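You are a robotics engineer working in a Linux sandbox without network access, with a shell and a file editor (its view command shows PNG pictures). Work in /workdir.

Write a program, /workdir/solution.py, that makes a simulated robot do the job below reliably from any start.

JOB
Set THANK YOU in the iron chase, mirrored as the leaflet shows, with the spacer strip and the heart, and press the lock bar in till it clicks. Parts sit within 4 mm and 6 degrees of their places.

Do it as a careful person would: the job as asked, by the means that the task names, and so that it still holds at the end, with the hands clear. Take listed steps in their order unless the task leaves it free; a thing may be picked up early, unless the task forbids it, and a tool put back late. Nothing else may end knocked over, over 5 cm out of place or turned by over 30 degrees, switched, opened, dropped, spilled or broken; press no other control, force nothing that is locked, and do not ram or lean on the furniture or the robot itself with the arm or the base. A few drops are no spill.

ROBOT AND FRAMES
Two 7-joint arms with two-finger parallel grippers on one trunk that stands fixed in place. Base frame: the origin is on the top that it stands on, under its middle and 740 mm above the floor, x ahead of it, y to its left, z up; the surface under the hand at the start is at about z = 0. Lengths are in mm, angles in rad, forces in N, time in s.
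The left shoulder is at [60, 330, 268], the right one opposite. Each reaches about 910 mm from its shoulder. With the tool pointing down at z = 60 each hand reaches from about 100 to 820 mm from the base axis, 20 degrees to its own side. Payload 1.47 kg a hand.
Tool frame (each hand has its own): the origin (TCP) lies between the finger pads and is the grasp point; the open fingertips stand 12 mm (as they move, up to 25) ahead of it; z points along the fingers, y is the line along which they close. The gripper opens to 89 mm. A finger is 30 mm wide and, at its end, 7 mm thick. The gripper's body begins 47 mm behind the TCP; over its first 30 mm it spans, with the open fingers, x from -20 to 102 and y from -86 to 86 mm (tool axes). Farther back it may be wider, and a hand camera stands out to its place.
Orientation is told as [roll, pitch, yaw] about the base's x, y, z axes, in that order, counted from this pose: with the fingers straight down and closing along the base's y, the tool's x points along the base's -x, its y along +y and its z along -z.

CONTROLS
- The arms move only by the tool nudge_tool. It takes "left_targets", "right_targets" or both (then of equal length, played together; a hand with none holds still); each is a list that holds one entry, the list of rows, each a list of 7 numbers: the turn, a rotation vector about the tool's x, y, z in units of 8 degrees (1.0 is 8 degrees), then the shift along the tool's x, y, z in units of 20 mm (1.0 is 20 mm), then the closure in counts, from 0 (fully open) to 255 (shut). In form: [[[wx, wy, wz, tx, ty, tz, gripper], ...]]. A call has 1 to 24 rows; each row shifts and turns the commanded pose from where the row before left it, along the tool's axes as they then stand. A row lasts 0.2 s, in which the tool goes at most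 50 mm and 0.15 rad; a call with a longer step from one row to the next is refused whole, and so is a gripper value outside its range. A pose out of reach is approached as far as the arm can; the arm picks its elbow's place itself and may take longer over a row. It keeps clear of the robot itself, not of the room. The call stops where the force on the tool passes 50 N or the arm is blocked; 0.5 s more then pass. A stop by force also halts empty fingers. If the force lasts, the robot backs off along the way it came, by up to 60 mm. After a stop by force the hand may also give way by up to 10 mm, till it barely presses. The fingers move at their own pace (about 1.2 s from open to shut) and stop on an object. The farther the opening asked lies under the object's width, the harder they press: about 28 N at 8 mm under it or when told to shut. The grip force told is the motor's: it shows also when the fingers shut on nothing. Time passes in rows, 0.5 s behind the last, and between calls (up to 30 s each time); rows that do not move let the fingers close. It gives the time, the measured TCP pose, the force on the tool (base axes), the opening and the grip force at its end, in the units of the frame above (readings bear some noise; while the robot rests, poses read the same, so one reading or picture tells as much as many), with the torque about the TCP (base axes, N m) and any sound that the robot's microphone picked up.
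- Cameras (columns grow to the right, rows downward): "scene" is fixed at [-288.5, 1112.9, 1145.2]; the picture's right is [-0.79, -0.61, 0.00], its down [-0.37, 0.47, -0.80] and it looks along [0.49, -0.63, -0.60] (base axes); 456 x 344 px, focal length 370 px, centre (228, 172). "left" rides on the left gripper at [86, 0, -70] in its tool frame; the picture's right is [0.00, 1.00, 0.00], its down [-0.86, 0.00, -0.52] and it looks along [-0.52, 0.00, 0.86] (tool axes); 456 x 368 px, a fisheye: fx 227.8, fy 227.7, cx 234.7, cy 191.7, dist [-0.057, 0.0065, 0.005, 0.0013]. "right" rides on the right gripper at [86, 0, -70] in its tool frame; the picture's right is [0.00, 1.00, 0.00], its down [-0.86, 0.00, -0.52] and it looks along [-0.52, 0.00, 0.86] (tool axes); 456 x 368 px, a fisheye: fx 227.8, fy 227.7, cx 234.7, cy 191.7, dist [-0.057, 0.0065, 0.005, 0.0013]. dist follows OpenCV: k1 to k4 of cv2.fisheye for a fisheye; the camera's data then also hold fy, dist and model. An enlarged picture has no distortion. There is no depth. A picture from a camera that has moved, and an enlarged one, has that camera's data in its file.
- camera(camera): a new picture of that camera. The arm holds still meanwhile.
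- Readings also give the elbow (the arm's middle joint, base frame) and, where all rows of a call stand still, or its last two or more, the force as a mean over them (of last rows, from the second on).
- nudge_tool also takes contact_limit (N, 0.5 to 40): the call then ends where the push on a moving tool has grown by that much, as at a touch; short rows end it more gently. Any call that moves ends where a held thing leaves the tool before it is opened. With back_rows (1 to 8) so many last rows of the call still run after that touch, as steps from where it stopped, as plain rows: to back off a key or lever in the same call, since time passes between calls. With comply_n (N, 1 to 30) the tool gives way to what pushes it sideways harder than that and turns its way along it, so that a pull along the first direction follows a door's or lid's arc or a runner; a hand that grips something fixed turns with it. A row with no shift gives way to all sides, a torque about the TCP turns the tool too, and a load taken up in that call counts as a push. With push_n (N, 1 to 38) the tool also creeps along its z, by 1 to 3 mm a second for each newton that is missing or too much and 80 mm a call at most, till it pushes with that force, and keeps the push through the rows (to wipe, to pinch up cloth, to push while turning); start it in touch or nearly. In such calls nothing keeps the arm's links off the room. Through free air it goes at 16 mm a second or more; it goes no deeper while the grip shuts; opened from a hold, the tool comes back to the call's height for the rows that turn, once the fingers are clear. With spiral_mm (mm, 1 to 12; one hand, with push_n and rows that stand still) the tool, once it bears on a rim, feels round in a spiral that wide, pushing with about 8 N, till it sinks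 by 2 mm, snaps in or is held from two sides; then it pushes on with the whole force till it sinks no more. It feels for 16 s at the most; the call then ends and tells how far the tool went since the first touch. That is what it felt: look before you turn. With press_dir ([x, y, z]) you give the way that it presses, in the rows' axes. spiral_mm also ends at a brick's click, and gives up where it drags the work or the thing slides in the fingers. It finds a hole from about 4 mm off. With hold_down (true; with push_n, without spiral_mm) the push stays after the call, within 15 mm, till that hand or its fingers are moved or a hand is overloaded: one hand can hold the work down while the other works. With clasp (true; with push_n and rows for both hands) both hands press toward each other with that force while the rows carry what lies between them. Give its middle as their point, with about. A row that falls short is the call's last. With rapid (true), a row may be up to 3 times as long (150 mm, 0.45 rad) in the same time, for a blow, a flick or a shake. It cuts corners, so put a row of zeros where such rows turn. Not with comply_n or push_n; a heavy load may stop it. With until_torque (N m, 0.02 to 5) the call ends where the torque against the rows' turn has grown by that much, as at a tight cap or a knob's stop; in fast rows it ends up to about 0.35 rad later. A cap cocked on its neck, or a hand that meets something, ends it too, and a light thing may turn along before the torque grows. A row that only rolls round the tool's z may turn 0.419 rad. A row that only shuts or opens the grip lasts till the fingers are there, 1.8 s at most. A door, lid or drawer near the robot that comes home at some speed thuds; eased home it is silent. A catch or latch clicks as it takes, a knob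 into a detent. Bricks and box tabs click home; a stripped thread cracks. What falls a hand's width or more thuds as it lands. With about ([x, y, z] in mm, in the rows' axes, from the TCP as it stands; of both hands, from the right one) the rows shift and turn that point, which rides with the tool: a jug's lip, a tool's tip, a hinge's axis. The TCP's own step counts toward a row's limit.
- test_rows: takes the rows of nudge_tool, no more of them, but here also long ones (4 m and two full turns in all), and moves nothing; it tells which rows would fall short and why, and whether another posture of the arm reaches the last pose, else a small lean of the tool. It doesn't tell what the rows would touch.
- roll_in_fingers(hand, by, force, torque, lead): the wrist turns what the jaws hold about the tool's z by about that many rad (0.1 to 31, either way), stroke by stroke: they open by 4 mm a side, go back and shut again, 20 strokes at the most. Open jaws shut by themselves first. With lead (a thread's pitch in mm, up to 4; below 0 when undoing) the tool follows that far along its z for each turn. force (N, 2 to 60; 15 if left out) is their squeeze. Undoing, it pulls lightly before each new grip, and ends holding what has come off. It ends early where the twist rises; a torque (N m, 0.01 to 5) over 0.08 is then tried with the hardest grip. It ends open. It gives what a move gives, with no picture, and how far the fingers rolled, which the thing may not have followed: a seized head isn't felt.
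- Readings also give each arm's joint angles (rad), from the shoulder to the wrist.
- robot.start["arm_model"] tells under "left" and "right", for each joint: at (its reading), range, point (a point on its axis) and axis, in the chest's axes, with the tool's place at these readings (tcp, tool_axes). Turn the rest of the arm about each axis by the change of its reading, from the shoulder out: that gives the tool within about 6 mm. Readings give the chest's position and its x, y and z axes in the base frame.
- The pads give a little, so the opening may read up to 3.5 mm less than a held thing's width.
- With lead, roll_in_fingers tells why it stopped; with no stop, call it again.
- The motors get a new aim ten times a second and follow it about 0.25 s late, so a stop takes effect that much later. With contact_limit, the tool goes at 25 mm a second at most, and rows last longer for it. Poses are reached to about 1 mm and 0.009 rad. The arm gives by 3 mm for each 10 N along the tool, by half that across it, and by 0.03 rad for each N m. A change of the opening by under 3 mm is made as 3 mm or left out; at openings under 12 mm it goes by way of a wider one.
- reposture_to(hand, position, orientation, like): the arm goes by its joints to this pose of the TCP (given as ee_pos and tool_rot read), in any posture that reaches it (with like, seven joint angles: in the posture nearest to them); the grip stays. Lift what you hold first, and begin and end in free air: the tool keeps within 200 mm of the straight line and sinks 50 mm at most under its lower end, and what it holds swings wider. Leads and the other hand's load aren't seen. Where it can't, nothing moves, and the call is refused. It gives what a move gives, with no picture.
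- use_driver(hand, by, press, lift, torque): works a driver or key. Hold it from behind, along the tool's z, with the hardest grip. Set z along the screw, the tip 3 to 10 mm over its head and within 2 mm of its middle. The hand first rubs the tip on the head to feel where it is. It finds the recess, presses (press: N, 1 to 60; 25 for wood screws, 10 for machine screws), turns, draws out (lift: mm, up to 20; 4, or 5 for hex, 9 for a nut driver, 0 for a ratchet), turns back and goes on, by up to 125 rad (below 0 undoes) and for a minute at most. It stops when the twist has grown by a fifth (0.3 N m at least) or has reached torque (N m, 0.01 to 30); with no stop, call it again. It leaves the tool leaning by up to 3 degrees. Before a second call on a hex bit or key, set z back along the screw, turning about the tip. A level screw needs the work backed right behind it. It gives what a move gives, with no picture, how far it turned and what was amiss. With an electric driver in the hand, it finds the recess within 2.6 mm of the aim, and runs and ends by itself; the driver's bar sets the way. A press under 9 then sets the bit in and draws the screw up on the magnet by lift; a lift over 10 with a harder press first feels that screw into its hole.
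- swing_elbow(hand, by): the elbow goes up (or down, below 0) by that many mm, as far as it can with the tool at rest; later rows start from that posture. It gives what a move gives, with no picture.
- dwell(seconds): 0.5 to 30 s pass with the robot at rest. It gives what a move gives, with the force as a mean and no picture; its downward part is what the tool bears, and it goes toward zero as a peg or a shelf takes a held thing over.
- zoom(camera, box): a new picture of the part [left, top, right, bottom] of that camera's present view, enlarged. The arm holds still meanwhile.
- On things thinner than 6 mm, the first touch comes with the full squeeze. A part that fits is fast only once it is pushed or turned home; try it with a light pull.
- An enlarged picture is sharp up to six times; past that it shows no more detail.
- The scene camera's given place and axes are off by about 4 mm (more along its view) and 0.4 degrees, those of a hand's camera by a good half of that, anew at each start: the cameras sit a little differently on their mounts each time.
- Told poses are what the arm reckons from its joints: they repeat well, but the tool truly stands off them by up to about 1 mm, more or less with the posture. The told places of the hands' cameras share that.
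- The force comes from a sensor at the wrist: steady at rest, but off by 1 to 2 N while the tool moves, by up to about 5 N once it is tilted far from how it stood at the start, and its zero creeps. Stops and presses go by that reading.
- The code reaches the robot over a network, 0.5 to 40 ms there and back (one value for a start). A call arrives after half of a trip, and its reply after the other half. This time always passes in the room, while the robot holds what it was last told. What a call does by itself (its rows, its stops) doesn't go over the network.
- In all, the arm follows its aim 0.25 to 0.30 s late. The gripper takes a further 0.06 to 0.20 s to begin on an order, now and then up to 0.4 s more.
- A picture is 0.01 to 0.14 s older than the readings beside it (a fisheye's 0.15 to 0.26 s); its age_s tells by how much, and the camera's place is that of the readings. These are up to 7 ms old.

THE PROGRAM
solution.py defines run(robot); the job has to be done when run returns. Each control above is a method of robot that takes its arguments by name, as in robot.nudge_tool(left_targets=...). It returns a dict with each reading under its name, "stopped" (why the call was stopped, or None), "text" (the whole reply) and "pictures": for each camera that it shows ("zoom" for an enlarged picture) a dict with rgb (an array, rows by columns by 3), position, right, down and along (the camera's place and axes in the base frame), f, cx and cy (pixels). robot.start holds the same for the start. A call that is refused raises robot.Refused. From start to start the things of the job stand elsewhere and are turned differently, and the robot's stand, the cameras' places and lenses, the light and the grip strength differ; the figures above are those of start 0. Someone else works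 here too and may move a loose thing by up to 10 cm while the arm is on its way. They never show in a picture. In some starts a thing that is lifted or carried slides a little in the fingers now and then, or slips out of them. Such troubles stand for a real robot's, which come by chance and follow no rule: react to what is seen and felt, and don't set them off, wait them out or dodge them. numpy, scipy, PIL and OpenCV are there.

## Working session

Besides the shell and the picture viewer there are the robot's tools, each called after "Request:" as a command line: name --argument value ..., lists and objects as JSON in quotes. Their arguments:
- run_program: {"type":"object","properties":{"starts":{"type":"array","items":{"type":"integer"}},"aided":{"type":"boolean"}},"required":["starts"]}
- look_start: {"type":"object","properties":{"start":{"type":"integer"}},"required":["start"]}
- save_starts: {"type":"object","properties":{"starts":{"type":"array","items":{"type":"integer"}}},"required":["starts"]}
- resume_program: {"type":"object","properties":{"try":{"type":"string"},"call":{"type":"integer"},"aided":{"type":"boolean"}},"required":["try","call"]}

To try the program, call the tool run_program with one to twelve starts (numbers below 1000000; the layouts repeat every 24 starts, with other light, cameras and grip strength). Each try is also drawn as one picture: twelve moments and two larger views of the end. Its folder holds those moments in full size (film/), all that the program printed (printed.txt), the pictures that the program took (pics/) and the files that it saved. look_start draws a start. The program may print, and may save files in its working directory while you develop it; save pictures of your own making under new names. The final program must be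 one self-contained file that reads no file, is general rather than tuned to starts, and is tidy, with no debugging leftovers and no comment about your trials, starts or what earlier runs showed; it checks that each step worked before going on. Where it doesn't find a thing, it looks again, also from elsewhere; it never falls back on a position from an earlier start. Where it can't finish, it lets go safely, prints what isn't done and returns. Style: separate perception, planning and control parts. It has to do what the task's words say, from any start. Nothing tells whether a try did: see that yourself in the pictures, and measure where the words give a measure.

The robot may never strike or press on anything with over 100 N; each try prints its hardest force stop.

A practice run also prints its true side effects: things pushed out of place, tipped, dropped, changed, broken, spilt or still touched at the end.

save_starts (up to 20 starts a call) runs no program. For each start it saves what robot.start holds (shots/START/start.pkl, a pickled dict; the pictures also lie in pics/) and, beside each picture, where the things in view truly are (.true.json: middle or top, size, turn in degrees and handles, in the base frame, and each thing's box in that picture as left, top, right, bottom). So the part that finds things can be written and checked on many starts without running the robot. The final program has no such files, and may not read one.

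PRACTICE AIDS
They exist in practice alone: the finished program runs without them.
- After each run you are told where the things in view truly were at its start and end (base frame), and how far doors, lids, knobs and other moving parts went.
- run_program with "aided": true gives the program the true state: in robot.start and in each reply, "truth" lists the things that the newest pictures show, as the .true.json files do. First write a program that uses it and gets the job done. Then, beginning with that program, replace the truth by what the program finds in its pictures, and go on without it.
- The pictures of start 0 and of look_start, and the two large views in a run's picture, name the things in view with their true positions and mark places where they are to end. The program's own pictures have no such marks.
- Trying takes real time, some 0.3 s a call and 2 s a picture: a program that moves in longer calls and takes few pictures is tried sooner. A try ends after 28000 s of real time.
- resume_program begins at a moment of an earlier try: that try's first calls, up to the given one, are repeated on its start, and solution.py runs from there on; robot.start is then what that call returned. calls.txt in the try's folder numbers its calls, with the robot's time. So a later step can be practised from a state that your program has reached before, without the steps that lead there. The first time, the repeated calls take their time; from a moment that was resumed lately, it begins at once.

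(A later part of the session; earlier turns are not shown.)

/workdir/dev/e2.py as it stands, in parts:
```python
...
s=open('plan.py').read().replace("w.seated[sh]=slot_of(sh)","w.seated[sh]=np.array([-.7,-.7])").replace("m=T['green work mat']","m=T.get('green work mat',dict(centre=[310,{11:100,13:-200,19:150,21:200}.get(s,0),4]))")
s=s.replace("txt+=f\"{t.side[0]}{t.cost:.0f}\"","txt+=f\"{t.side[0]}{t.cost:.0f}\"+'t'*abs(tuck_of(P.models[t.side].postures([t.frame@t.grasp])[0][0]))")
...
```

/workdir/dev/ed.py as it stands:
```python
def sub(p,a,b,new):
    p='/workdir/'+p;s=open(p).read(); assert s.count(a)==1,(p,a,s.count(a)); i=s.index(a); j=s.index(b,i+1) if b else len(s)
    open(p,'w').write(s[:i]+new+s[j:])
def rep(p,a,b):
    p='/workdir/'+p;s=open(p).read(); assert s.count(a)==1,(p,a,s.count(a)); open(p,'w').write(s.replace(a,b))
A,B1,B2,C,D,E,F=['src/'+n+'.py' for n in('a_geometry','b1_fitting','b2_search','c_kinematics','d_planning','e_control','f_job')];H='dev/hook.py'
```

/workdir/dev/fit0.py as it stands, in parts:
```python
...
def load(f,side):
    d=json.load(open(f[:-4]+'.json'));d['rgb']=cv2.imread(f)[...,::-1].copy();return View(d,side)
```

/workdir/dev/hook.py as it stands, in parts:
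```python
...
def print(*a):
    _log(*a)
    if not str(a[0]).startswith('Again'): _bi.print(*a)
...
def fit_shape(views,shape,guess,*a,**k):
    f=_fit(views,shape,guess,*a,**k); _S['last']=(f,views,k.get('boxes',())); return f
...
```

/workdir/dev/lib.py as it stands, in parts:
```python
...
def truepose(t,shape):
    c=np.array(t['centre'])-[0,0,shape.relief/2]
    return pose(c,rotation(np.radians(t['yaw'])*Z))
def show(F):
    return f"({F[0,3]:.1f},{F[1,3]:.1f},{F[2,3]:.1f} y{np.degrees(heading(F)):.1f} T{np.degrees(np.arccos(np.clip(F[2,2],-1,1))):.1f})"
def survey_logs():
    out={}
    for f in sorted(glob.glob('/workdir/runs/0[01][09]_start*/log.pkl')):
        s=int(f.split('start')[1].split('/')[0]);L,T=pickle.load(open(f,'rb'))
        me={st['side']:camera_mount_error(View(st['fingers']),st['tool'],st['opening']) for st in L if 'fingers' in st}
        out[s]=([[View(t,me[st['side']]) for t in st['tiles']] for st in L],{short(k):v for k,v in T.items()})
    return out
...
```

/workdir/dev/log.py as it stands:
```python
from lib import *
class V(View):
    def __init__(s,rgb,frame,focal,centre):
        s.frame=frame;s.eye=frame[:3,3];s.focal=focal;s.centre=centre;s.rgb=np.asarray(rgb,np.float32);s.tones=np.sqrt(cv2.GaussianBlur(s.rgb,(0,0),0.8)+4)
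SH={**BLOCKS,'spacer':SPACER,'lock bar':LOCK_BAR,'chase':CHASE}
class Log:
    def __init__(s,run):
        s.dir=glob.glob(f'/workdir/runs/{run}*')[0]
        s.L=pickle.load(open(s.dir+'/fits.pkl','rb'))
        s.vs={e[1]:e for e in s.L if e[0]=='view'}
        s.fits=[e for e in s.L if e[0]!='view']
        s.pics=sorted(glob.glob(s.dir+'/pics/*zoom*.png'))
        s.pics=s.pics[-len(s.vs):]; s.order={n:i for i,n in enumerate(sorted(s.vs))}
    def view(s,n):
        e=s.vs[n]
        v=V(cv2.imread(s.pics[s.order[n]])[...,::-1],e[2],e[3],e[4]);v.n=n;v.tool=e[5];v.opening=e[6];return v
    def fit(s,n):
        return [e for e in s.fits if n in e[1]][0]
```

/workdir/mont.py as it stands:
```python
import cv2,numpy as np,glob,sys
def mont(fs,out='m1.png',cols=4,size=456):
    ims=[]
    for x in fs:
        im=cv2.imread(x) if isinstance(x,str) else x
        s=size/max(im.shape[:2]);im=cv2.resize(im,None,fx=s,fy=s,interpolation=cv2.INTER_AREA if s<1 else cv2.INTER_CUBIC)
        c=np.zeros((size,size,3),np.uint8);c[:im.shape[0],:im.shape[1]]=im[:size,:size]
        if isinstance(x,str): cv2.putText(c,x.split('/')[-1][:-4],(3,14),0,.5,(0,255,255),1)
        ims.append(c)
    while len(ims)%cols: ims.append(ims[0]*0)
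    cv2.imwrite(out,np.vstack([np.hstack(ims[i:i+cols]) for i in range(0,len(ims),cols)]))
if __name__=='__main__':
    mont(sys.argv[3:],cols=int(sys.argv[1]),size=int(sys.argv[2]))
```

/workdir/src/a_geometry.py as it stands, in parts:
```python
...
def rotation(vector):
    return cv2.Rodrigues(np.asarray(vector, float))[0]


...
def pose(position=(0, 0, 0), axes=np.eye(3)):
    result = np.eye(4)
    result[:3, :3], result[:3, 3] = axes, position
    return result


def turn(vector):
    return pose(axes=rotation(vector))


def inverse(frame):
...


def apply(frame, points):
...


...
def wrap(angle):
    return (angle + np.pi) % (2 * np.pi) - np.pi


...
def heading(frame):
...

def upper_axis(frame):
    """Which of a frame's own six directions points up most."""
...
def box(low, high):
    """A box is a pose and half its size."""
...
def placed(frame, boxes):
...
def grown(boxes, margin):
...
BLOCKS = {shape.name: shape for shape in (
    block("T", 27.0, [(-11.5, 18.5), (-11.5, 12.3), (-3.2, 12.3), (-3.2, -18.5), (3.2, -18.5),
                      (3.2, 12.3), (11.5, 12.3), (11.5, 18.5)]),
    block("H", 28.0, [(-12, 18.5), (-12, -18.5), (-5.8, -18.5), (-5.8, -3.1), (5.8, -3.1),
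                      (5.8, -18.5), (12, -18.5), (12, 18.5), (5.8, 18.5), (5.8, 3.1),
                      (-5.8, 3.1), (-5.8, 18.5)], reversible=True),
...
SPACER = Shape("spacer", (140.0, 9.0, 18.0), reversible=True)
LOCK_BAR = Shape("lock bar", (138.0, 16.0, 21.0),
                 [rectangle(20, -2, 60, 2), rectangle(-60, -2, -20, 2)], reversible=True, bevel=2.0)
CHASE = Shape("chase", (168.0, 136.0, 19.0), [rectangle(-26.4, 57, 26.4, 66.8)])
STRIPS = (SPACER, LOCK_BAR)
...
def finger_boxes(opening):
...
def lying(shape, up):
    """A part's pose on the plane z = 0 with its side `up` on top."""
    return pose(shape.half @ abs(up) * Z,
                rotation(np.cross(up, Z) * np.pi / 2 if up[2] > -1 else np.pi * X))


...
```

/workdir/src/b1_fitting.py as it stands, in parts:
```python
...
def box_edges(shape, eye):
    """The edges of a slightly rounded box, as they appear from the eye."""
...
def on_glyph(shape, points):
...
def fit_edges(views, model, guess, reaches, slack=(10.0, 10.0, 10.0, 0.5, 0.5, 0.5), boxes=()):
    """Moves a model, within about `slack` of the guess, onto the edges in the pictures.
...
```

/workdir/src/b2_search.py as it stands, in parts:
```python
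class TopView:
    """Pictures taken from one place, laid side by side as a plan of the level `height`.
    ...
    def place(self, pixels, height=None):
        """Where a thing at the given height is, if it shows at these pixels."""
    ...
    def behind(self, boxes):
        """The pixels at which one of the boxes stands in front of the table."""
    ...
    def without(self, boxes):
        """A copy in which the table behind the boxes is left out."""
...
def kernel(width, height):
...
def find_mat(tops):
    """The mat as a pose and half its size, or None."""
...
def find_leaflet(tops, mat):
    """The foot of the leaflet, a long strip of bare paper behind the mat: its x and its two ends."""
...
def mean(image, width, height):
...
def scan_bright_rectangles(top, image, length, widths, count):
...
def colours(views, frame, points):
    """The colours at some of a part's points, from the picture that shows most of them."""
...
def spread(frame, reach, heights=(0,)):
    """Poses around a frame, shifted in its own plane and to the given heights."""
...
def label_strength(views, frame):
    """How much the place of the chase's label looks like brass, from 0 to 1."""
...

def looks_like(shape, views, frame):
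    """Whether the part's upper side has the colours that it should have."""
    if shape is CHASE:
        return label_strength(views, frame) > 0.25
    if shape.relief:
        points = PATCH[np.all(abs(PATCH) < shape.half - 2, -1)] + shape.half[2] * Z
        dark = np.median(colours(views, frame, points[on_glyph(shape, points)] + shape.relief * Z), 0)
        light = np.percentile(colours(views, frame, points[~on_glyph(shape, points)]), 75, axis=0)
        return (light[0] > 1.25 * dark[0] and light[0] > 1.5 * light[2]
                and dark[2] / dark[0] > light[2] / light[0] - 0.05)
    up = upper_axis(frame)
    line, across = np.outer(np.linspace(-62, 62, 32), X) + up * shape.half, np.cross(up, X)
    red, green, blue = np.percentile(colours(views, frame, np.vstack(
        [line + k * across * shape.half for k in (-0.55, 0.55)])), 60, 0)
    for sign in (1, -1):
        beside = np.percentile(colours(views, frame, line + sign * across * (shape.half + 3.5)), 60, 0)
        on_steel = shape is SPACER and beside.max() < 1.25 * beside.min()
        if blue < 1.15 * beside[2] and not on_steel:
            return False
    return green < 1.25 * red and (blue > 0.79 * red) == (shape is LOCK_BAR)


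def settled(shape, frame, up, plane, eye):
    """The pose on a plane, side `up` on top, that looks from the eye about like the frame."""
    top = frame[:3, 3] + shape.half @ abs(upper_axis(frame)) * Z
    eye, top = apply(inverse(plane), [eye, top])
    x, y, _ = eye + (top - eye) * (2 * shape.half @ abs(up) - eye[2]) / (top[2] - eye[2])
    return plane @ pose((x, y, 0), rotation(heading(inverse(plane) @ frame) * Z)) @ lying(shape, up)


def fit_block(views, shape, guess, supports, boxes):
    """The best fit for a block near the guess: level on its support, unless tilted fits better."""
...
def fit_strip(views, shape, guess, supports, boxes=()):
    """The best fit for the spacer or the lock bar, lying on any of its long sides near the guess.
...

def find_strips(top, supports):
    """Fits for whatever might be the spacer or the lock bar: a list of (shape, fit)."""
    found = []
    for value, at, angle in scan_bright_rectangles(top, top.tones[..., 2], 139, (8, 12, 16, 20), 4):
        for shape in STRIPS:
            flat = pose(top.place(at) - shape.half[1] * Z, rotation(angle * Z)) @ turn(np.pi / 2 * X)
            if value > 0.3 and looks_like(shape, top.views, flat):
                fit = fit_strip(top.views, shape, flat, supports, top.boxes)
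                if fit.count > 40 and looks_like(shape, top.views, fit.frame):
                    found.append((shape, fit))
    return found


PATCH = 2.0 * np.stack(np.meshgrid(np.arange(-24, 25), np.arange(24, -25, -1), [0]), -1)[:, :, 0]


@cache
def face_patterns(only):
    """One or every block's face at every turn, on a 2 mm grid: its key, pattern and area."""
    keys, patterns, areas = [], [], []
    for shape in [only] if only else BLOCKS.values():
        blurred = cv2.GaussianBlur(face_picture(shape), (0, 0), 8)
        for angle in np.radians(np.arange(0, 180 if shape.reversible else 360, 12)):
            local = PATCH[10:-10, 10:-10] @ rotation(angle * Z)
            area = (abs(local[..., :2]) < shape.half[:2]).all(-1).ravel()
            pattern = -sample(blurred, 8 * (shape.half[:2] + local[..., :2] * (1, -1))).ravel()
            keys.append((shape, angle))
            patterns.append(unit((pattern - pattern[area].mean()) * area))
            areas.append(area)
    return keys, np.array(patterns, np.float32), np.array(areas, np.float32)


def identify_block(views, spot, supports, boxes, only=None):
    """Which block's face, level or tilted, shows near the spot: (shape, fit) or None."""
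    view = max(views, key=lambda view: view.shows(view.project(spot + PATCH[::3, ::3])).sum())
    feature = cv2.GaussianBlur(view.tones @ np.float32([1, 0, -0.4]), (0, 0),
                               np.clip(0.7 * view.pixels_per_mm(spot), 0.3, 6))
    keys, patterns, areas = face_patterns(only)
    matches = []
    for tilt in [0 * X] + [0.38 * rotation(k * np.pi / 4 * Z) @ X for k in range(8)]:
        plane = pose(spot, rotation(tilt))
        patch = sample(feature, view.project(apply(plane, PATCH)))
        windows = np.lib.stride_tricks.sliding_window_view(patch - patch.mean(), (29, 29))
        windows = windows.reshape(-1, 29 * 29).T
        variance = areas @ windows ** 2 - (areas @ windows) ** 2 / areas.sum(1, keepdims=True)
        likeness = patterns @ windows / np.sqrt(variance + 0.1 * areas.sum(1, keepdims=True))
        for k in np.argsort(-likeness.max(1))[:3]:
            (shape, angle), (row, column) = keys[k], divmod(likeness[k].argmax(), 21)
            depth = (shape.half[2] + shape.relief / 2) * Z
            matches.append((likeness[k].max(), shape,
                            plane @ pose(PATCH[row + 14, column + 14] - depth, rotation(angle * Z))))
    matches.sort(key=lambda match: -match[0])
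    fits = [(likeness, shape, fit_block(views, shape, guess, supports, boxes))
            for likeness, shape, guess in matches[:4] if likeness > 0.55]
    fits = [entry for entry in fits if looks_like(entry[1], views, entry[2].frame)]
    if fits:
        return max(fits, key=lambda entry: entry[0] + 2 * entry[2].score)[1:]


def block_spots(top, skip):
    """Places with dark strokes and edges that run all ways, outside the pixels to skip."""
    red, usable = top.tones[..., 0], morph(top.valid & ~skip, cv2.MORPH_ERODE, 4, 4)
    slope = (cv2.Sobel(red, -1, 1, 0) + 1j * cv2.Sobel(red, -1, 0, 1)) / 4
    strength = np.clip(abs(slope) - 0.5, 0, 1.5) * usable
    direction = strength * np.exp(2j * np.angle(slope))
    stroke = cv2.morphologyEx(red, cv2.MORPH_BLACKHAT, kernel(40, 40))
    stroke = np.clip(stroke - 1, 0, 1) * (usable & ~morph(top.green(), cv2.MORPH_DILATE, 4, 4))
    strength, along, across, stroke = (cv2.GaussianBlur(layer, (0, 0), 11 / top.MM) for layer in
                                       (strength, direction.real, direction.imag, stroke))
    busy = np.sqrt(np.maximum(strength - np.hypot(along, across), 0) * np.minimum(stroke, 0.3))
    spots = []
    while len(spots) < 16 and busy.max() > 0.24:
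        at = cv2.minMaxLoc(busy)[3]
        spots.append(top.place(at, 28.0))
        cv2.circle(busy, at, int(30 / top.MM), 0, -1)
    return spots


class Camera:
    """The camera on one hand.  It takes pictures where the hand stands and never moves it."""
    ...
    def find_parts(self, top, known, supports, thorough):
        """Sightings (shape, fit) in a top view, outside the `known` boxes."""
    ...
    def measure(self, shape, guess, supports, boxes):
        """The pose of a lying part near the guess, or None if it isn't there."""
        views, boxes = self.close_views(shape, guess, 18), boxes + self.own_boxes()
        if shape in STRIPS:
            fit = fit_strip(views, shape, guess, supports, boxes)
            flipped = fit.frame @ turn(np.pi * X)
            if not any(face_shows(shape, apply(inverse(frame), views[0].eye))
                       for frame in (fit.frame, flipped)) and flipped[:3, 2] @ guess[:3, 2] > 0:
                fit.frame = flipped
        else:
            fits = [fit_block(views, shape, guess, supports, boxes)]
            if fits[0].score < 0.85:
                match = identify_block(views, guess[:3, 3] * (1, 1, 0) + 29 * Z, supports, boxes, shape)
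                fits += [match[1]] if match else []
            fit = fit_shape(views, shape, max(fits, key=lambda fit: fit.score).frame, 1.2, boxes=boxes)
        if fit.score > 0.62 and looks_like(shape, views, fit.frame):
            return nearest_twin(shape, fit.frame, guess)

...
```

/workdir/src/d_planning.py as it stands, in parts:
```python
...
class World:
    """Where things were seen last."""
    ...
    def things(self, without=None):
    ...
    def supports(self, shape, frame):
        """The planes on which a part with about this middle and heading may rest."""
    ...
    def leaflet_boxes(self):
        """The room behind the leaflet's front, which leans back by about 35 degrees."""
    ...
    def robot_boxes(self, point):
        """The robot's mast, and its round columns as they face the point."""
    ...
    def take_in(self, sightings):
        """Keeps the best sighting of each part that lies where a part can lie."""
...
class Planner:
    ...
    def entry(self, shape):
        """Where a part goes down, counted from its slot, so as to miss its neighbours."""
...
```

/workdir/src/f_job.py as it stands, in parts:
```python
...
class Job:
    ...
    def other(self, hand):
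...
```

```bash
cd /workdir/dev && cat > t4.py <<'E'
import os;os.environ['OMP_NUM_THREADS']='1';os.environ['OPENBLAS_NUM_THREADS']='1'
from lib import *
cv2.setNumThreads(1)
D=survey_logs()
def one(s):
  T=D[s][1];w=World([np.array([60,330.]),np.array([60,-330.])]);t=time.time()
  tops=[TopView(vs,(10,vs[0].eye[1]-270),(620,vs[0].eye[1]+270)) for vs in D[s][0]]
  w.mat=find_mat(tops);w.leaflet=find_leaflet(tops,w.mat);r=[]
  for top in tops: r+=Camera.find_parts(None,top.without(w.leaflet_boxes()),w.robot_boxes(top.eye),w.supports,False)
  w.take_in(r);o=[];Z_=[]
  for n,sh in {**BLOCKS,'spacer':SPACER,'lock bar':LOCK_BAR,'chase':CHASE}.items():
    F=w.chase if sh is CHASE else w.loose.get(sh)
    if F is None: o.append(n+' MISSING');continue
    if n not in T: continue
    G=truepose(T[n],sh);d=(F-G)[:3,3];tl=np.degrees(np.arccos(abs(F[2,:3]).max()));tt=T[n]['tilt']%90;tt=min(tt,90-tt)
    a=np.degrees(wrap(heading(F)-heading(G)));a=(a+90)%180-90 if sh.reversible else a
    if np.linalg.norm(d)>5 or abs(tl-tt)>6 or abs(a)>5: o.append(f"{n} d{d.round()} a{a:.0f} T{tl:.0f}/{tt}")
  return f'{s} {time.time()-t:.0f}s '+' | '.join(o)
from multiprocessing import Pool
print(*Pool(2).map(one,sorted(D)),sep='\n')
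E
python3 t4.py; cat > t15.py <<'E'
from log import *
class Cam(Camera):
    def __init__(s,L,n):
        s.v=[L.view(k) for k in L.fit(n)[1]]
    def close_views(s,*a): return s.v
    def own_boxes(s): return placed(s.v[0].tool, grown(finger_boxes(s.v[0].opening), 1.2)+ [box((-22, -90, -90), (22, 90, -46))])
def world(L,n):
    st=[s for s in pickle.load(open(L.dir+'/states.pkl','rb')) if s['n']<n][-1]
    w=World([np.array([60,330.]),np.array([60,-330.])]);w.mat,w.leaflet,w.chase=st['mat'],st['leaflet'],st['chase']
    w.loose={SH[k]:v for k,v in st['loose'].items()};w.seated={SH[k]:v for k,v in st['seated'].items()};return w,st
if __name__=='__main__':
  L=Log(sys.argv[1])
  for n in map(int,sys.argv[2:]):
    e=L.fit(n);w,_=world(L,n);t=time.time();F=Cam(L,n).measure(SH[e[2]],e[5],w.supports,w.things(SH[e[2]]))
    print(n,e[2],f'{e[4]:.2f}',show(e[3]),'->',F is not None and show(F),f'{time.time()-t:.1f}s')
E
python3 t15.py 017_start2 32 50 78 96 300 431 501 578
cat > t10.py <<'E'
from t15 import *
for r,n in (('017_start1',69),('017_start6',171),('017_start6',365),('017_start2',513),('017_start2',590),('017_start2',102)):
    L=Log(r);w,st=world(L,n)
    ns=[k for k in L.vs if st['n']<k<=n][:4];vs=[L.view(k) for k in ns];k,p=list(st['lost'].items())[0]
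    top=TopView(vs,p[:2]-170,p[:2]+170)
    r=Camera.find_parts(None,top.without(w.leaflet_boxes()),w.robot_boxes(top.eye),w.supports,False)
    print(n,k,[(s.name,round(f.score,2),show(f.frame)) if s.name==k else s.name for s,f in r])
E
python3 t10.py
```

```text
6 31s N d[-4. -5. -0.] a-0 T0/0 | U MISSING | L d[-8. -4. -5.] a0 T21/0 | E MISSING
25 29s T MISSING | A d[-1. -4. -5.] a-1 T6/0 | O d[ 2.  1. -8.] a4 T0/0 | L d[-3.  0. -6.] a0 T13/0 | E d[-3. -4. -4.] a0 T2/0
26 30s chase d[-3. -4.  1.] a0 T6/6
27 33s T d[-3.  0. -5.] a0 T7/0 | H d[ -2.  -6. -10.] a-0 T16/0 | L d[-2. -2.  1.] a2 T17/0
28 29s Y d[-1. -0. -0.] a-0 T7/0 | O d[-1. -3. -4.] a-0 T3/0 | L d[-0.  0. -4.] a-0 T6/0
29 27s H d[ 0.  3. -4.] a1 T17/19
31 29s T d[-4. -0. -0.] a-1 T15/0 | A d[ 1. -3. -1.] a-7 T11/16 | K d[ 1. -3. -5.] a-1 T6/0 | heart d[-3. -2. -3.] a0 T8/0
32 30s T d[2. 1. 2.] a1 T10/0 | A d[ 0. -2. -1.] a1 T7/13 | N d[-6. -1. -6.] a-3 T21/0 | O d[ 1. -7. -9.] a-1 T8/0 | heart d[-1.  4. -2.] a-0 T12/0 | chase d[-3. -6. -2.] a-1 T1/0
33 25s H d[ 1. -7. -2.] a2 T24/15 | heart d[-3. -2. -2.] a-1 T6/0
34 33s L d[-2. -2. -2.] a1 T13/0
35 27s H d[-0.  3. -2.] a1 T14/0 | N d[-4. -1. -3.] a1 T13/13
36 31s E MISSING
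37 31s 
32 T 0.96 (224.7,587.4,18.4 y-41.2 T0.6) -> (224.7,587.4,18.4 y-41.2 T0.6) 0.1s
50 T 0.91 (234.3,84.5,24.3 y-95.1 T5.8) -> (234.3,84.5,24.3 y-95.1 T5.8) 0.1s
78 A 0.92 (199.1,338.0,15.0 y-43.7 T14.5) -> (199.1,338.0,15.0 y-43.6 T14.5) 0.2s
96 A 0.53 (238.0,132.0,26.5 y-96.3 T7.6) -> (236.7,136.6,24.4 y-95.1 T6.2) 0.2s
300 A 0.84 (237.9,136.9,25.0 y-94.9 T6.0) -> (237.9,136.9,25.0 y-94.9 T6.0) 0.4s
431 K 0.32 (328.3,419.9,12.0 y174.4 T10.0) -> (336.3,422.4,18.5 y162.9 T0.9) 0.6s
501 K 0.94 (335.8,422.1,18.1 y162.7 T0.6) -> (335.8,422.1,18.1 y162.7 T0.6) 0.2s
578 K 0.94 (341.4,416.5,17.9 y155.1 T0.4) -> (341.4,416.5,17.9 y155.1 T0.4) 0.2s
69 H ['spacer', 'T', 'A', ('H', np.float64(0.94), '(357.7,121.8,17.3 y-3.1 T0.6)'), ('H', np.float64(0.94), '(357.7,121.8,17.3 y-3.1 T0.6)'), 'U']
171 spacer ['heart', 'heart', 'heart']
365 Y ['lock bar', 'lock bar', 'O', 'E', 'O', ('Y', np.float64(0.98), '(375.8,-3.0,18.9 y90.7 T0.2)'), 'L', 'L', ('Y', np.float64(0.98), '(375.8,-3.0,18.9 y90.7 T0.2)')]
513 K ['spacer', 'lock bar', 'lock bar', 'E', 'O', ('K', np.float64(0.97), '(339.8,416.1,17.7 y154.9 T0.2)'), 'E']
590 K ['A', 'E', 'N', 'O', 'A', 'Y', ('K', np.float64(0.94), '(380.4,287.8,17.7 y-127.0 T0.2)'), 'H', ('K', np.float64(0.94), '(380.4,287.8,17.7 y-127.0 T0.2)'), 'N', 'U', 'Y', 'E', 'A']
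102 A ['chase', 'Y', ('A', np.float64(0.84), '(237.2,136.8,23.8 y-94.9 T6.0)'), 'H', 'Y', 'T', ('A', np.float64(0.84), '(237.2,136.8,23.8 y-94.9 T6.0)')]
```

```bash
cd /workdir/dev && cat > t16.py <<'E'
from t15 import *
D=survey_logs();ims=[]
for s,n in ((6,'U'),(25,'T'),(36,'E')):
  T=D[s][1];w=World([np.array([60,330.]),np.array([60,-330.])])
  tops=[TopView(vs,(10,vs[0].eye[1]-270),(620,vs[0].eye[1]+270)) for vs in D[s][0]]
  w.mat=find_mat(tops);w.leaflet=find_leaflet(tops,w.mat);p=np.array(T[n]['centre'])
  top=min(tops,key=lambda t:abs(t.eye[1]-p[1]));top=top.without(w.leaflet_boxes());sk=top.behind(w.robot_boxes(top.eye))
  im=bgr(top.rgb*1.5);im[sk|~top.valid]//=2;im=cv2.resize(im,None,fx=2,fy=2)
  for sp in block_spots(top,sk):
    cv2.circle(im,(int(sp[0]-top.origin[0]),int(top.origin[1]-sp[1])),5,(0,0,255),-1)
    if np.linalg.norm((sp-p)[:2])<35:
        m=identify_block(top.views,sp,w.supports,[]);print(s,n,p,sp,m and (m[0].name,m[1].score,show(m[1].frame)))
  cv2.circle(im,(int(p[0]-top.origin[0]),int(top.origin[1]-p[1])),35,(0,255,255),1);ims.append(im)
L=Log('017_start6');n=171;w,st=world(L,n)
ns=[k for k in L.vs if st['n']<k<=n][:4];vs=[L.view(k) for k in ns];k,p=list(st['lost'].items())[0]
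top=TopView(vs,p[:2]-170,p[:2]+170);ims.append(bgr(top.rgb*1.5));top=top.without(w.leaflet_boxes())
print(p,st['truth']['spacer']['centre'],w.leaflet)
for value,at,angle in scan_bright_rectangles(top, top.tones[..., 2], 139, (8, 12, 16, 20), 4):
    flat = pose(top.place(at) - SPACER.half[1] * Z, rotation(angle * Z)) @ turn(np.pi / 2 * X)
    f=fit_strip(top.views,SPACER,flat,w.supports)
    up = upper_axis(f.frame);line, across = np.outer(np.linspace(-62, 62, 32), X) + up * SPACER.half, np.cross(up, X)
    print(round(value,2),top.place(at),looks_like(SPACER,top.views,flat),round(f.score,2),show(f.frame),looks_like(SPACER,top.views,f.frame),np.percentile(colours(top.views,f.frame,line),60,0))
mont(ims,'/workdir/m1.png',4,400)
E
python3 t16.py
```

```text
6 U [ 240. -644.   20.] [ 244.84 -657.44   28.  ] ('L', np.float64(0.7983129294419762), '(240.7,-643.7,18.1 y23.6 T0.0)')
6 U [ 240. -644.   20.] [ 236.88 -627.58   28.  ] ('L', np.float64(0.4508190367918227), '(237.8,-625.7,18.0 y114.3 T3.9)')
25 T [152. 613.  18.] [159.09 595.96  28.  ] None
36 E [270. 370.  20.] [274.56 371.61  28.  ] ('L', np.float64(0.5500999969207993), '(272.3,378.4,15.3 y95.3 T33.4)')
[ 382.13 -334.24   71.6 ] [147.0, -507.0, 20.0] (np.float64(490.9726887313939), np.float64(-232.84212099141467), np.float64(188.1476620036155))
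1.09 [ 403.38 -263.11   26.  ] False 0.94 (404.1,-260.2,17.0 y76.9 T0.0) True [194.62 178.47 146.06]
0.58 [ 411.11 -226.06   26.  ] False 0.94 (404.1,-260.2,17.0 y76.9 T0.0) True [194.62 178.47 146.06]
0.5 [ 394.49 -296.2    26.  ] False 0.94 (404.1,-260.2,17.0 y76.9 T0.0) True [194.62 178.47 146.06]
0.39 [ 512.13 -346.24   26.  ] False 0.5 (511.4,-303.1,4.5 y93.5 T90.0) False [156.02 129.91  93.01]
```

View /workdir/m1.png

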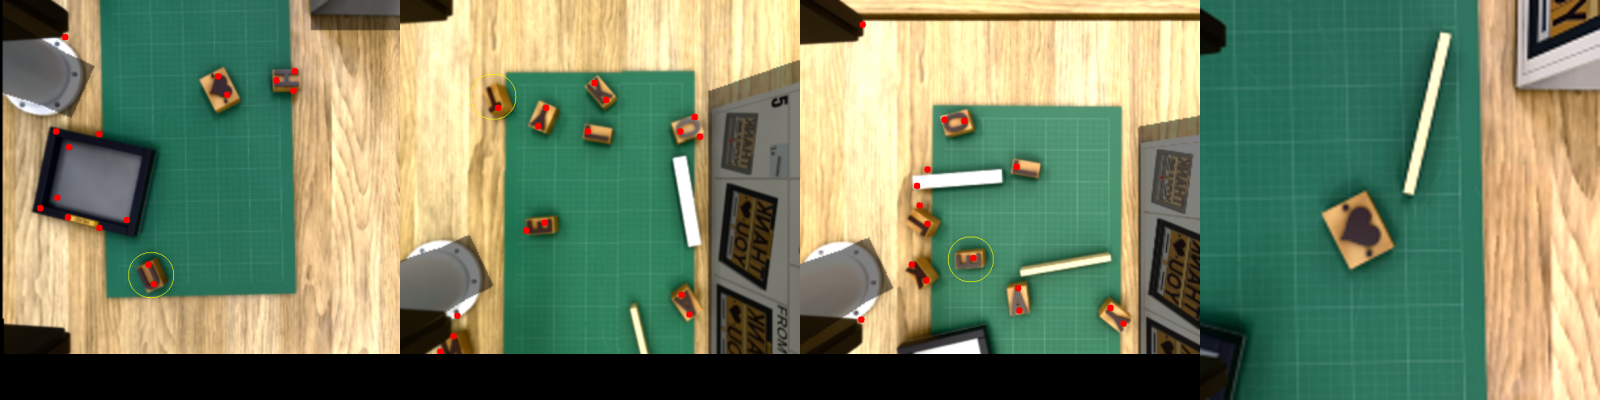

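```bash
cd /workdir/dev && cat > e5.py <<'E'
from ed import *
sub(B2,'''def looks_like(shape''','''def settled(''','''def top_colour(shape, views, frame, across=0.55):
    """The colour of a part's upper side, or, with `across` over 1, of what lies beside it."""
    up = upper_axis(frame)
    along = np.eye(3)[np.argmax(shape.half * (up == 0))]
    line = np.outer(np.linspace(-0.88, 0.88, 32), along) + up
    return np.percentile(colours(views, frame, (line + across * np.cross(up, along)) * shape.half),
                         60, axis=0)


def blueness(shape, views, frame):
    """Blue over red on a part's upper side: about 0.4 on a block, 0.7 on the spacer, 1 on steel."""
    red, _, blue = top_colour(shape, views, frame) + top_colour(shape, views, frame, -0.55)
    return blue / red


def looks_like(shape, views, frame):
    """Whether the part's upper side has the colours that it should have."""
    if shape is CHASE:
        return label_strength(views, frame) > 0.25
    up = upper_axis(frame)
    if shape.relief and up[2] < 1:
        return blueness(shape, views, frame) < 0.6
    if shape.relief:
        points = PATCH[np.all(abs(PATCH) < shape.half - 2, -1)] + shape.half[2] * Z
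        dark = np.median(colours(views, frame, points[on_glyph(shape, points)] + shape.relief * Z), 0)
        light = np.percentile(colours(views, frame, points[~on_glyph(shape, points)]), 75, axis=0)
        return (light[0] > 1.25 * dark[0] and light[0] > 1.5 * light[2]
                and dark[2] / dark[0] > light[2] / light[0] - 0.05)
    red, green, blue = np.maximum(*(top_colour(shape, views, frame, k) for k in (-0.55, 0.55)))
    for sign in (1, -1):
        beside = top_colour(shape, views, frame, sign * (1 + 3.5 / (shape.half @ abs(np.cross(up, X)))))
        on_steel = shape is SPACER and beside.max() < 1.25 * beside.min()
        if blue < 1.15 * beside[2] and not on_steel:
            return False
    return green < 1.25 * red and (blue > 0.7 * red if shape is LOCK_BAR else blue < 0.98 * red)


''')
sub(B2,'''def find_strips(''','''PATCH =''','''def find_strips(top, supports):
    """Fits for whatever might be the spacer or the lock bar: a list of (shape, fit).

    The bluer of two like strips is rather the lock bar.
    """
    found = []
    for value, at, angle in scan_bright_rectangles(top, top.tones[..., 2], 139, (8, 12, 16, 20), 4):
        for shape, sign in zip(STRIPS, (-1, 1)):
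            flat = pose(top.place(at) - shape.half[1] * Z, rotation(angle * Z)) @ turn(np.pi / 2 * X)
            if value > 0.6 or (value > 0.3 and looks_like(shape, top.views, flat)):
                fit = fit_strip(top.views, shape, flat, supports, top.boxes)
                if fit.count > 40 and looks_like(shape, top.views, fit.frame):
                    fit.score += sign * np.clip(blueness(shape, top.views, fit.frame) - 0.8, -0.1, 0.1)
                    found.append((shape, fit))
    return found


def fit_toppled(views, shape, guesses, boxes):
    """The best fit for a block that lies as in one of the guesses, wherever its face may point."""
    slack = np.r_[6 - 5 * abs(upper_axis(guesses[0])), 0.02 + 0.3 * abs(upper_axis(guesses[0]))]
    twins = [guess @ turn(np.pi * axis) for guess in guesses for axis in (0 * X, X, Y, Z)]
    fits = [fit_shape(views, shape, twin, 4.0, boxes=boxes, slack=slack)
            for twin in twins if twin[2, 2] < 0.7]
    return max(fits, key=lambda fit: fit.evidence + 3 * (fit.frame[:3, 2] @ guesses[0][:3, 2]))


def find_toppled(top, shape, skip, supports):
    """Fits for a block that lies on a side or on its face: a list of (shape, fit)."""
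    red, _, blue = cv2.split(cv2.GaussianBlur(top.rgb, (0, 0), 1.0) + 6)
    warmth = cv2.morphologyEx(np.maximum(np.log(red / blue), 0), cv2.MORPH_TOPHAT, kernel(80, 80))
    warmth = mean(warmth * (top.valid & ~skip & (red > 1.6 * blue)), 20, 20)
    found = []
    for _ in range(4):
        _, value, _, at = cv2.minMaxLoc(warmth)
        cv2.circle(warmth, at, int(35 / top.MM), 0, -1)
        spot = pose(top.place(at, 18.0))
        for plane, up in product(supports(shape, spot) if value > 0.2 else [], (X, Y, -Z)):
            x, y, _ = apply(inverse(plane), spot[:3, 3])
            guesses = [plane @ frame @ lying(shape, up) for angle in np.arange(12) * np.pi / 12
                       for frame in spread(pose((x, y, 0), rotation(angle * Z)), 5.0)]
            rough = max((fit_edges(top.views, lambda eye: box_edges(shape, eye), guess, [5, 4, 3, 2],
                                   np.r_[8 - 7 * abs(up), 0.02 + 0.3 * abs(up)], top.boxes)
                         for guess in guesses), key=lambda fit: fit.evidence)
            fit = fit_toppled(top.views, shape, [rough.frame], top.boxes)
            found += [(shape, fit)] * int(looks_like(shape, top.views, fit.frame))
    return found


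''')
sub(B2,'''    matches.sort(key''','''def block_spots''','''    matches.sort(key=lambda match: -match[0])
    matches = [match for k, match in enumerate(matches) if match[0] > 0.5
               and [other[1] for other in matches[:k]].count(match[1]) < (4 if only else 2)]
    fits = [(likeness, shape, fit_block(views, shape, guess, supports, boxes))
            for likeness, shape, guess in matches[:5]]
    fits = [entry for entry in fits if looks_like(entry[1], views, entry[2].frame)]
    if fits:
        return max(fits, key=lambda entry: entry[0] + 2 * entry[2].score)[1:]


''')
rep(B2,'''        else:
            fits = [fit_block(views''','''        elif upper_axis(guess)[2] < 1:
            fit = fit_toppled(views, shape, spread(guess, 3.0, (0, -3, 3))[::2], boxes)
        else:
            fits = [fit_block(views''')
rep(A,'''    return pose(shape.half @ abs(up) * Z,
''','''    return pose((shape.half @ abs(up) + shape.relief * (up[2] < 0)) * Z,
''')
E
python3 e5.py; python3 t4.py; python3 t10.py | cut -c1-200
```

```text
6 39s N d[-4. -5. -0.] a-0 T0/0
25 33s T MISSING | A d[-1. -4. -5.] a-1 T6/0 | O d[ 2.  1. -8.] a4 T0/0 | L d[-3.  0. -6.] a0 T13/0 | E d[-3. -4. -4.] a0 T2/0 | spacer d[ -36. -667.  -12.] a76 T0/0
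26 34s chase d[-3. -4.  1.] a0 T6/6
27 40s T d[-3.  0. -5.] a0 T7/0 | L d[-1. -1.  1.] a1 T10/0
28 35s Y d[-1. -0. -0.] a-0 T7/0 | O d[-1. -3. -4.] a-0 T3/0 | L d[-0.  0. -4.] a-0 T6/0
29 36s H d[ 0.  3. -4.] a1 T17/19
31 35s A d[ 1. -3. -1.] a-7 T11/16 | K d[ 1. -3. -5.] a-1 T6/0 | heart d[-3. -2. -3.] a0 T8/0
32 36s T d[2. 1. 2.] a1 T10/0 | A d[ 0. -2. -1.] a1 T7/13 | K d[ 0.  2. -7.] a-1 T0/16 | O d[ 1. -7. -9.] a-1 T8/0 | heart d[-1.  4. -2.] a-0 T12/0 | chase d[-3. -6. -2.] a-1 T1/0
33 33s H d[ 1. -7. -2.] a2 T24/15 | heart d[-3. -2. -2.] a-1 T6/0
34 39s L d[-2. -2. -2.] a1 T13/0
35 37s N d[-4. -1. -3.] a1 T13/13
36 39s 
37 38s 
69 H ['spacer', 'lock bar', 'spacer', 'spacer', 'lock bar', 'T', 'A', ('H', np.float64(0.94), '(357.7,121.8,17.3 y-3.1 T0.6)'), ('H', np.float64(0.94), '(357.7,121.8,17.3 y-3.1 T0.6)'), 'U']
171 spacer [('spacer', np.float64(1.0), '(404.1,-260.2,17.0 y76.9 T0.0)'), 'lock bar', ('spacer', np.float64(0.99), '(404.1,-260.2,17.0 y76.9 T0.0)'), 'lock bar', 'heart', 'heart', 'heart']
365 Y ['lock bar', 'lock bar', 'O', 'E', 'O', ('Y', np.float64(0.98), '(375.8,-3.0,18.9 y90.7 T0.2)'), 'L', 'L', ('Y', np.float64(0.98), '(375.8,-3.0,18.9 y90.7 T0.2)')]
513 K ['spacer', 'lock bar', 'lock bar', 'lock bar', 'lock bar', 'E', 'O', ('K', np.float64(0.97), '(339.8,416.1,17.7 y154.9 T0.2)'), 'E']
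590 K ['A', 'E', 'N', 'O', 'A', 'Y', ('K', np.float64(0.94), '(380.4,287.8,17.7 y-127.0 T0.2)'), 'H', ('K', np.float64(0.94), '(380.4,287.8,17.7 y-127.0 T0.2)'), 'N', 'U', 'Y', 'E', 'A']
102 A ['chase', 'Y', ('A', np.float64(0.84), '(237.2,136.8,23.8 y-94.9 T6.0)'), 'H', 'Y', 'T', ('A', np.float64(0.84), '(237.2,136.8,23.8 y-94.9 T6.0)')]
```

```bash
cd /workdir/dev && python3 - <<'E'
from ed import *
rep(B2,'''        for shape, sign in zip(STRIPS, (-1, 1)):''','''        for shape, sign, usual in ((SPACER, 1, 0.75), (LOCK_BAR, -1, 0.95)):''')
rep(B2,'''                    fit.score += sign * np.clip(blueness(shape, top.views, fit.frame) - 0.8, -0.1, 0.1)
''','''                    miss = sign * (blueness(shape, top.views, fit.frame) - usual)
                    fit.score -= 0.5 * np.clip(miss, 0, 0.25)
''')
E
cat > t17.py <<'E'
import os;os.environ['OMP_NUM_THREADS']='1';os.environ['OPENBLAS_NUM_THREADS']='1'
from lib import *
cv2.setNumThreads(1)
D=survey_logs()
def one(s):
  T=D[s][1];w=World([]);t=time.time()
  tops=[TopView(vs,(10,vs[0].eye[1]-270),(620,vs[0].eye[1]+270)) for vs in D[s][0]]
  w.mat=find_mat(tops);w.leaflet=find_leaflet(tops,w.mat);o={}
  for top in tops:
    for sh,f in find_strips(top.without(w.leaflet_boxes()),w.supports):
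      at=[n[0] for n in('spacer','lock bar') if np.linalg.norm(f.frame[:2,3]-T[n]['centre'][:2])<12] or [str(f.frame[:2,3].round(-1))]
      k=sh.name[0]+'@'+at[0];o[k]=max(o.get(k,''),f"{f.score:.2f}/{f.count} b{blueness(sh,top.views,f.frame):.2f}")
  return f'{s} '+' | '.join(k+' '+v for k,v in sorted(o.items()))
from multiprocessing import Pool
print(*Pool(2).map(one,sorted(D)),sep='\n')
E
python3 t17.py
```

```text
6 l@[110. 300.] 0.48/188 b1.04 | l@[120. 350.] 0.48/108 b0.95 | l@[420. 320.] 0.45/68 b0.71 | l@l 0.96/138 b1.09 | l@s 0.66/114 b0.85 | s@[ 140. -370.] 0.55/113 b0.58 | s@[ 140. -380.] 0.55/113 b0.57 | s@[130. 330.] 0.50/113 b0.65 | s@[410. 330.] 0.52/68 b0.71 | s@s 0.90/114 b0.73
25 l@[ 100. -390.] 0.32/123 b0.68 | l@[120. 300.] 0.42/108 b0.82 | l@l 0.87/109 b1.03 | l@s 0.71/98 b0.71 | s@[  90. -270.] 0.54/129 b0.74 | s@[ 120. -340.] 0.44/113 b0.89 | s@[ 350. -440.] 0.86/145 b0.53 | s@[ 90. -20.] 0.61/113 b0.63 | s@[ 90. 260.] 0.48/129 b0.74 | s@[ 90. 390.] 0.43/129 b0.82 | s@s 0.71/100 b0.70
26 l@[ 100. -380.] 0.48/108 b0.87 | l@l 0.99/116 b0.99 | s@[  90. -400.] 0.41/113 b0.84 | s@[ 100. -370.] 0.43/129 b0.94 | s@[ 110. -360.] 0.50/113 b0.79 | s@[ 460. -400.] 0.65/91 b0.64 | s@[100. 380.] 0.49/129 b0.68 | s@[510. 760.] 0.56/113 b0.61 | s@s 0.93/125 b0.63
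27 l@[110. 280.] 0.37/123 b0.75 | l@[410.  80.] 0.53/89 b0.66 | l@l 0.97/110 b0.97 | s@[  90. -260.] 0.46/129 b0.74 | s@[  90. -390.] 0.43/129 b0.80 | s@[ 110. -300.] 0.42/113 b0.84 | s@[100. 270.] 0.47/129 b0.71 | s@[110. 370.] 0.43/129 b0.79 | s@[140.  40.] 0.50/114 b0.66 | s@[410.  90.] 0.84/93 b0.72 | s@l 0.50/117 b0.97 | s@s 0.87/98 b0.67
28 l@[ 120. -300.] 0.37/108 b0.75 | l@[120. 350.] 0.41/89 b0.82 | l@[520.  50.] 0.51/90 b0.69 | l@l 0.97/121 b0.94 | l@s 0.51/108 b0.64 | s@[ 110. -370.] 0.38/129 b0.84 | s@[ 120. -300.] 0.50/113 b0.72 | s@[100. 290.] 0.44/129 b0.78 | s@[120. 360.] 0.45/95 b0.83 | s@[520.  50.] 0.57/93 b0.68 | s@l 0.50/126 b0.94 | s@s 0.95/107 b0.66
29 l@[ 100. -370.] 0.40/123 b0.83 | l@l 0.94/258 b0.93 | s@[  20. -330.] 0.18/129 b0.88 | s@[ 100. -370.] 0.42/129 b0.84 | s@[ 100. -380.] 0.46/113 b0.85 | s@[ 110. -380.] 0.48/113 b0.81 | s@[220. 760.] 0.50/113 b0.53 | s@[510. 760.] 0.51/113 b0.57 | s@l 0.66/112 b1.01 | s@s 0.94/116 b0.63
31 l@[  90. -260.] 0.37/123 b0.71 | l@[ 100. -380.] 0.37/123 b0.81 | l@[110. 300.] 0.39/123 b0.85 | l@[370. 210.] 0.69/115 b1.02 | l@l 0.99/120 b1.02 | l@s 0.47/123 b0.67 | s@[  90. -260.] 0.51/129 b0.72 | s@[  90. -390.] 0.48/129 b0.76 | s@[ 90. 270.] 0.44/129 b0.78 | s@[ 90. 400.] 0.47/129 b0.74 | s@[470.  -0.] 0.68/72 b0.61 | s@s 0.94/129 b0.71
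32 l@[560. 100.] 0.51/156 b0.51 | l@[580.  50.] 0.44/90 b0.84 | l@l 0.87/92 b0.85 | s@[  30. -330.] 0.15/129 b0.89 | s@[ 110. -300.] 0.41/113 b0.89 | s@[ 110. -380.] 0.41/129 b0.72 | s@[600.  60.] 0.72/83 b0.85 | s@[600. 120.] 0.57/172 b0.30 | s@l 0.65/115 b0.85 | s@s 0.63/116 b0.59
33 l@[110. 290.] 0.43/123 b0.89 | l@[120. 320.] 0.32/109 b0.84 | l@[390. 300.] 0.37/66 b0.79 | l@l 0.79/139 b1.00 | s@[ 110. -330.] 0.46/113 b0.77 | s@[ 360. -440.] 0.79/152 b0.46 | s@[100. 260.] 0.49/129 b0.68 | s@[100. 380.] 0.41/129 b0.75 | s@[310. 640.] 0.47/143 b0.98 | s@[390. 340.] 0.79/68 b0.66 | s@s 0.97/68 b0.69
34 l@[ 110. -290.] 0.35/123 b0.80 | l@[ 120. -300.] 0.40/108 b0.78 | l@[110. 370.] 0.36/123 b0.80 | l@l 0.99/112 b0.97 | s@[ 100. -300.] 0.37/129 b0.89 | s@[ 100. -390.] 0.47/129 b0.66 | s@[ 110. -300.] 0.50/113 b0.75 | s@[110. 310.] 0.43/129 b0.80 | s@[110. 380.] 0.43/129 b0.78 | s@l 0.50/118 b0.97 | s@s 0.97/103 b0.64
35 l@[ 110. -370.] 0.32/123 b0.81 | l@[110. 280.] 0.36/123 b0.73 | l@[110. 370.] 0.31/123 b0.75 | l@l 0.93/147 b1.00 | s@[  30. -330.] 0.20/129 b0.87 | s@[  90. -260.] 0.55/129 b0.71 | s@[  90. -390.] 0.47/129 b0.72 | s@[  90. -450.] 0.55/125 b0.62 | s@[100. 270.] 0.46/129 b0.64 | s@[120. 370.] 0.46/129 b0.74 | s@s 0.89/139 b0.71
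36 l@[400. 360.] 0.64/124 b0.83 | l@l 0.99/134 b0.98 | l@s 0.63/108 b0.66 | s@[  90. -260.] 0.45/129 b0.73 | s@[ 100. -380.] 0.50/129 b0.81 | s@[ 110. -360.] 0.47/113 b0.74 | s@[ 480. -390.] 0.68/87 b0.60 | s@[110. 380.] 0.44/129 b0.82 | s@[220. 760.] 0.48/121 b0.59 | s@l 0.57/153 b0.97 | s@s 0.97/113 b0.72
37 l@[ 120. -310.] 0.47/108 b0.85 | l@l 0.99/147 b1.02 | l@s 0.67/147 b0.69 | s@[  80. -490.] 0.81/126 b0.67 | s@[ 100. -340.] 0.38/113 b0.91 | s@[ 110. -350.] 0.37/113 b0.96 | s@[100. 260.] 0.46/129 b0.68 | s@[300.  20.] 0.37/136 b0.98 | s@s 0.95/155 b0.77
```

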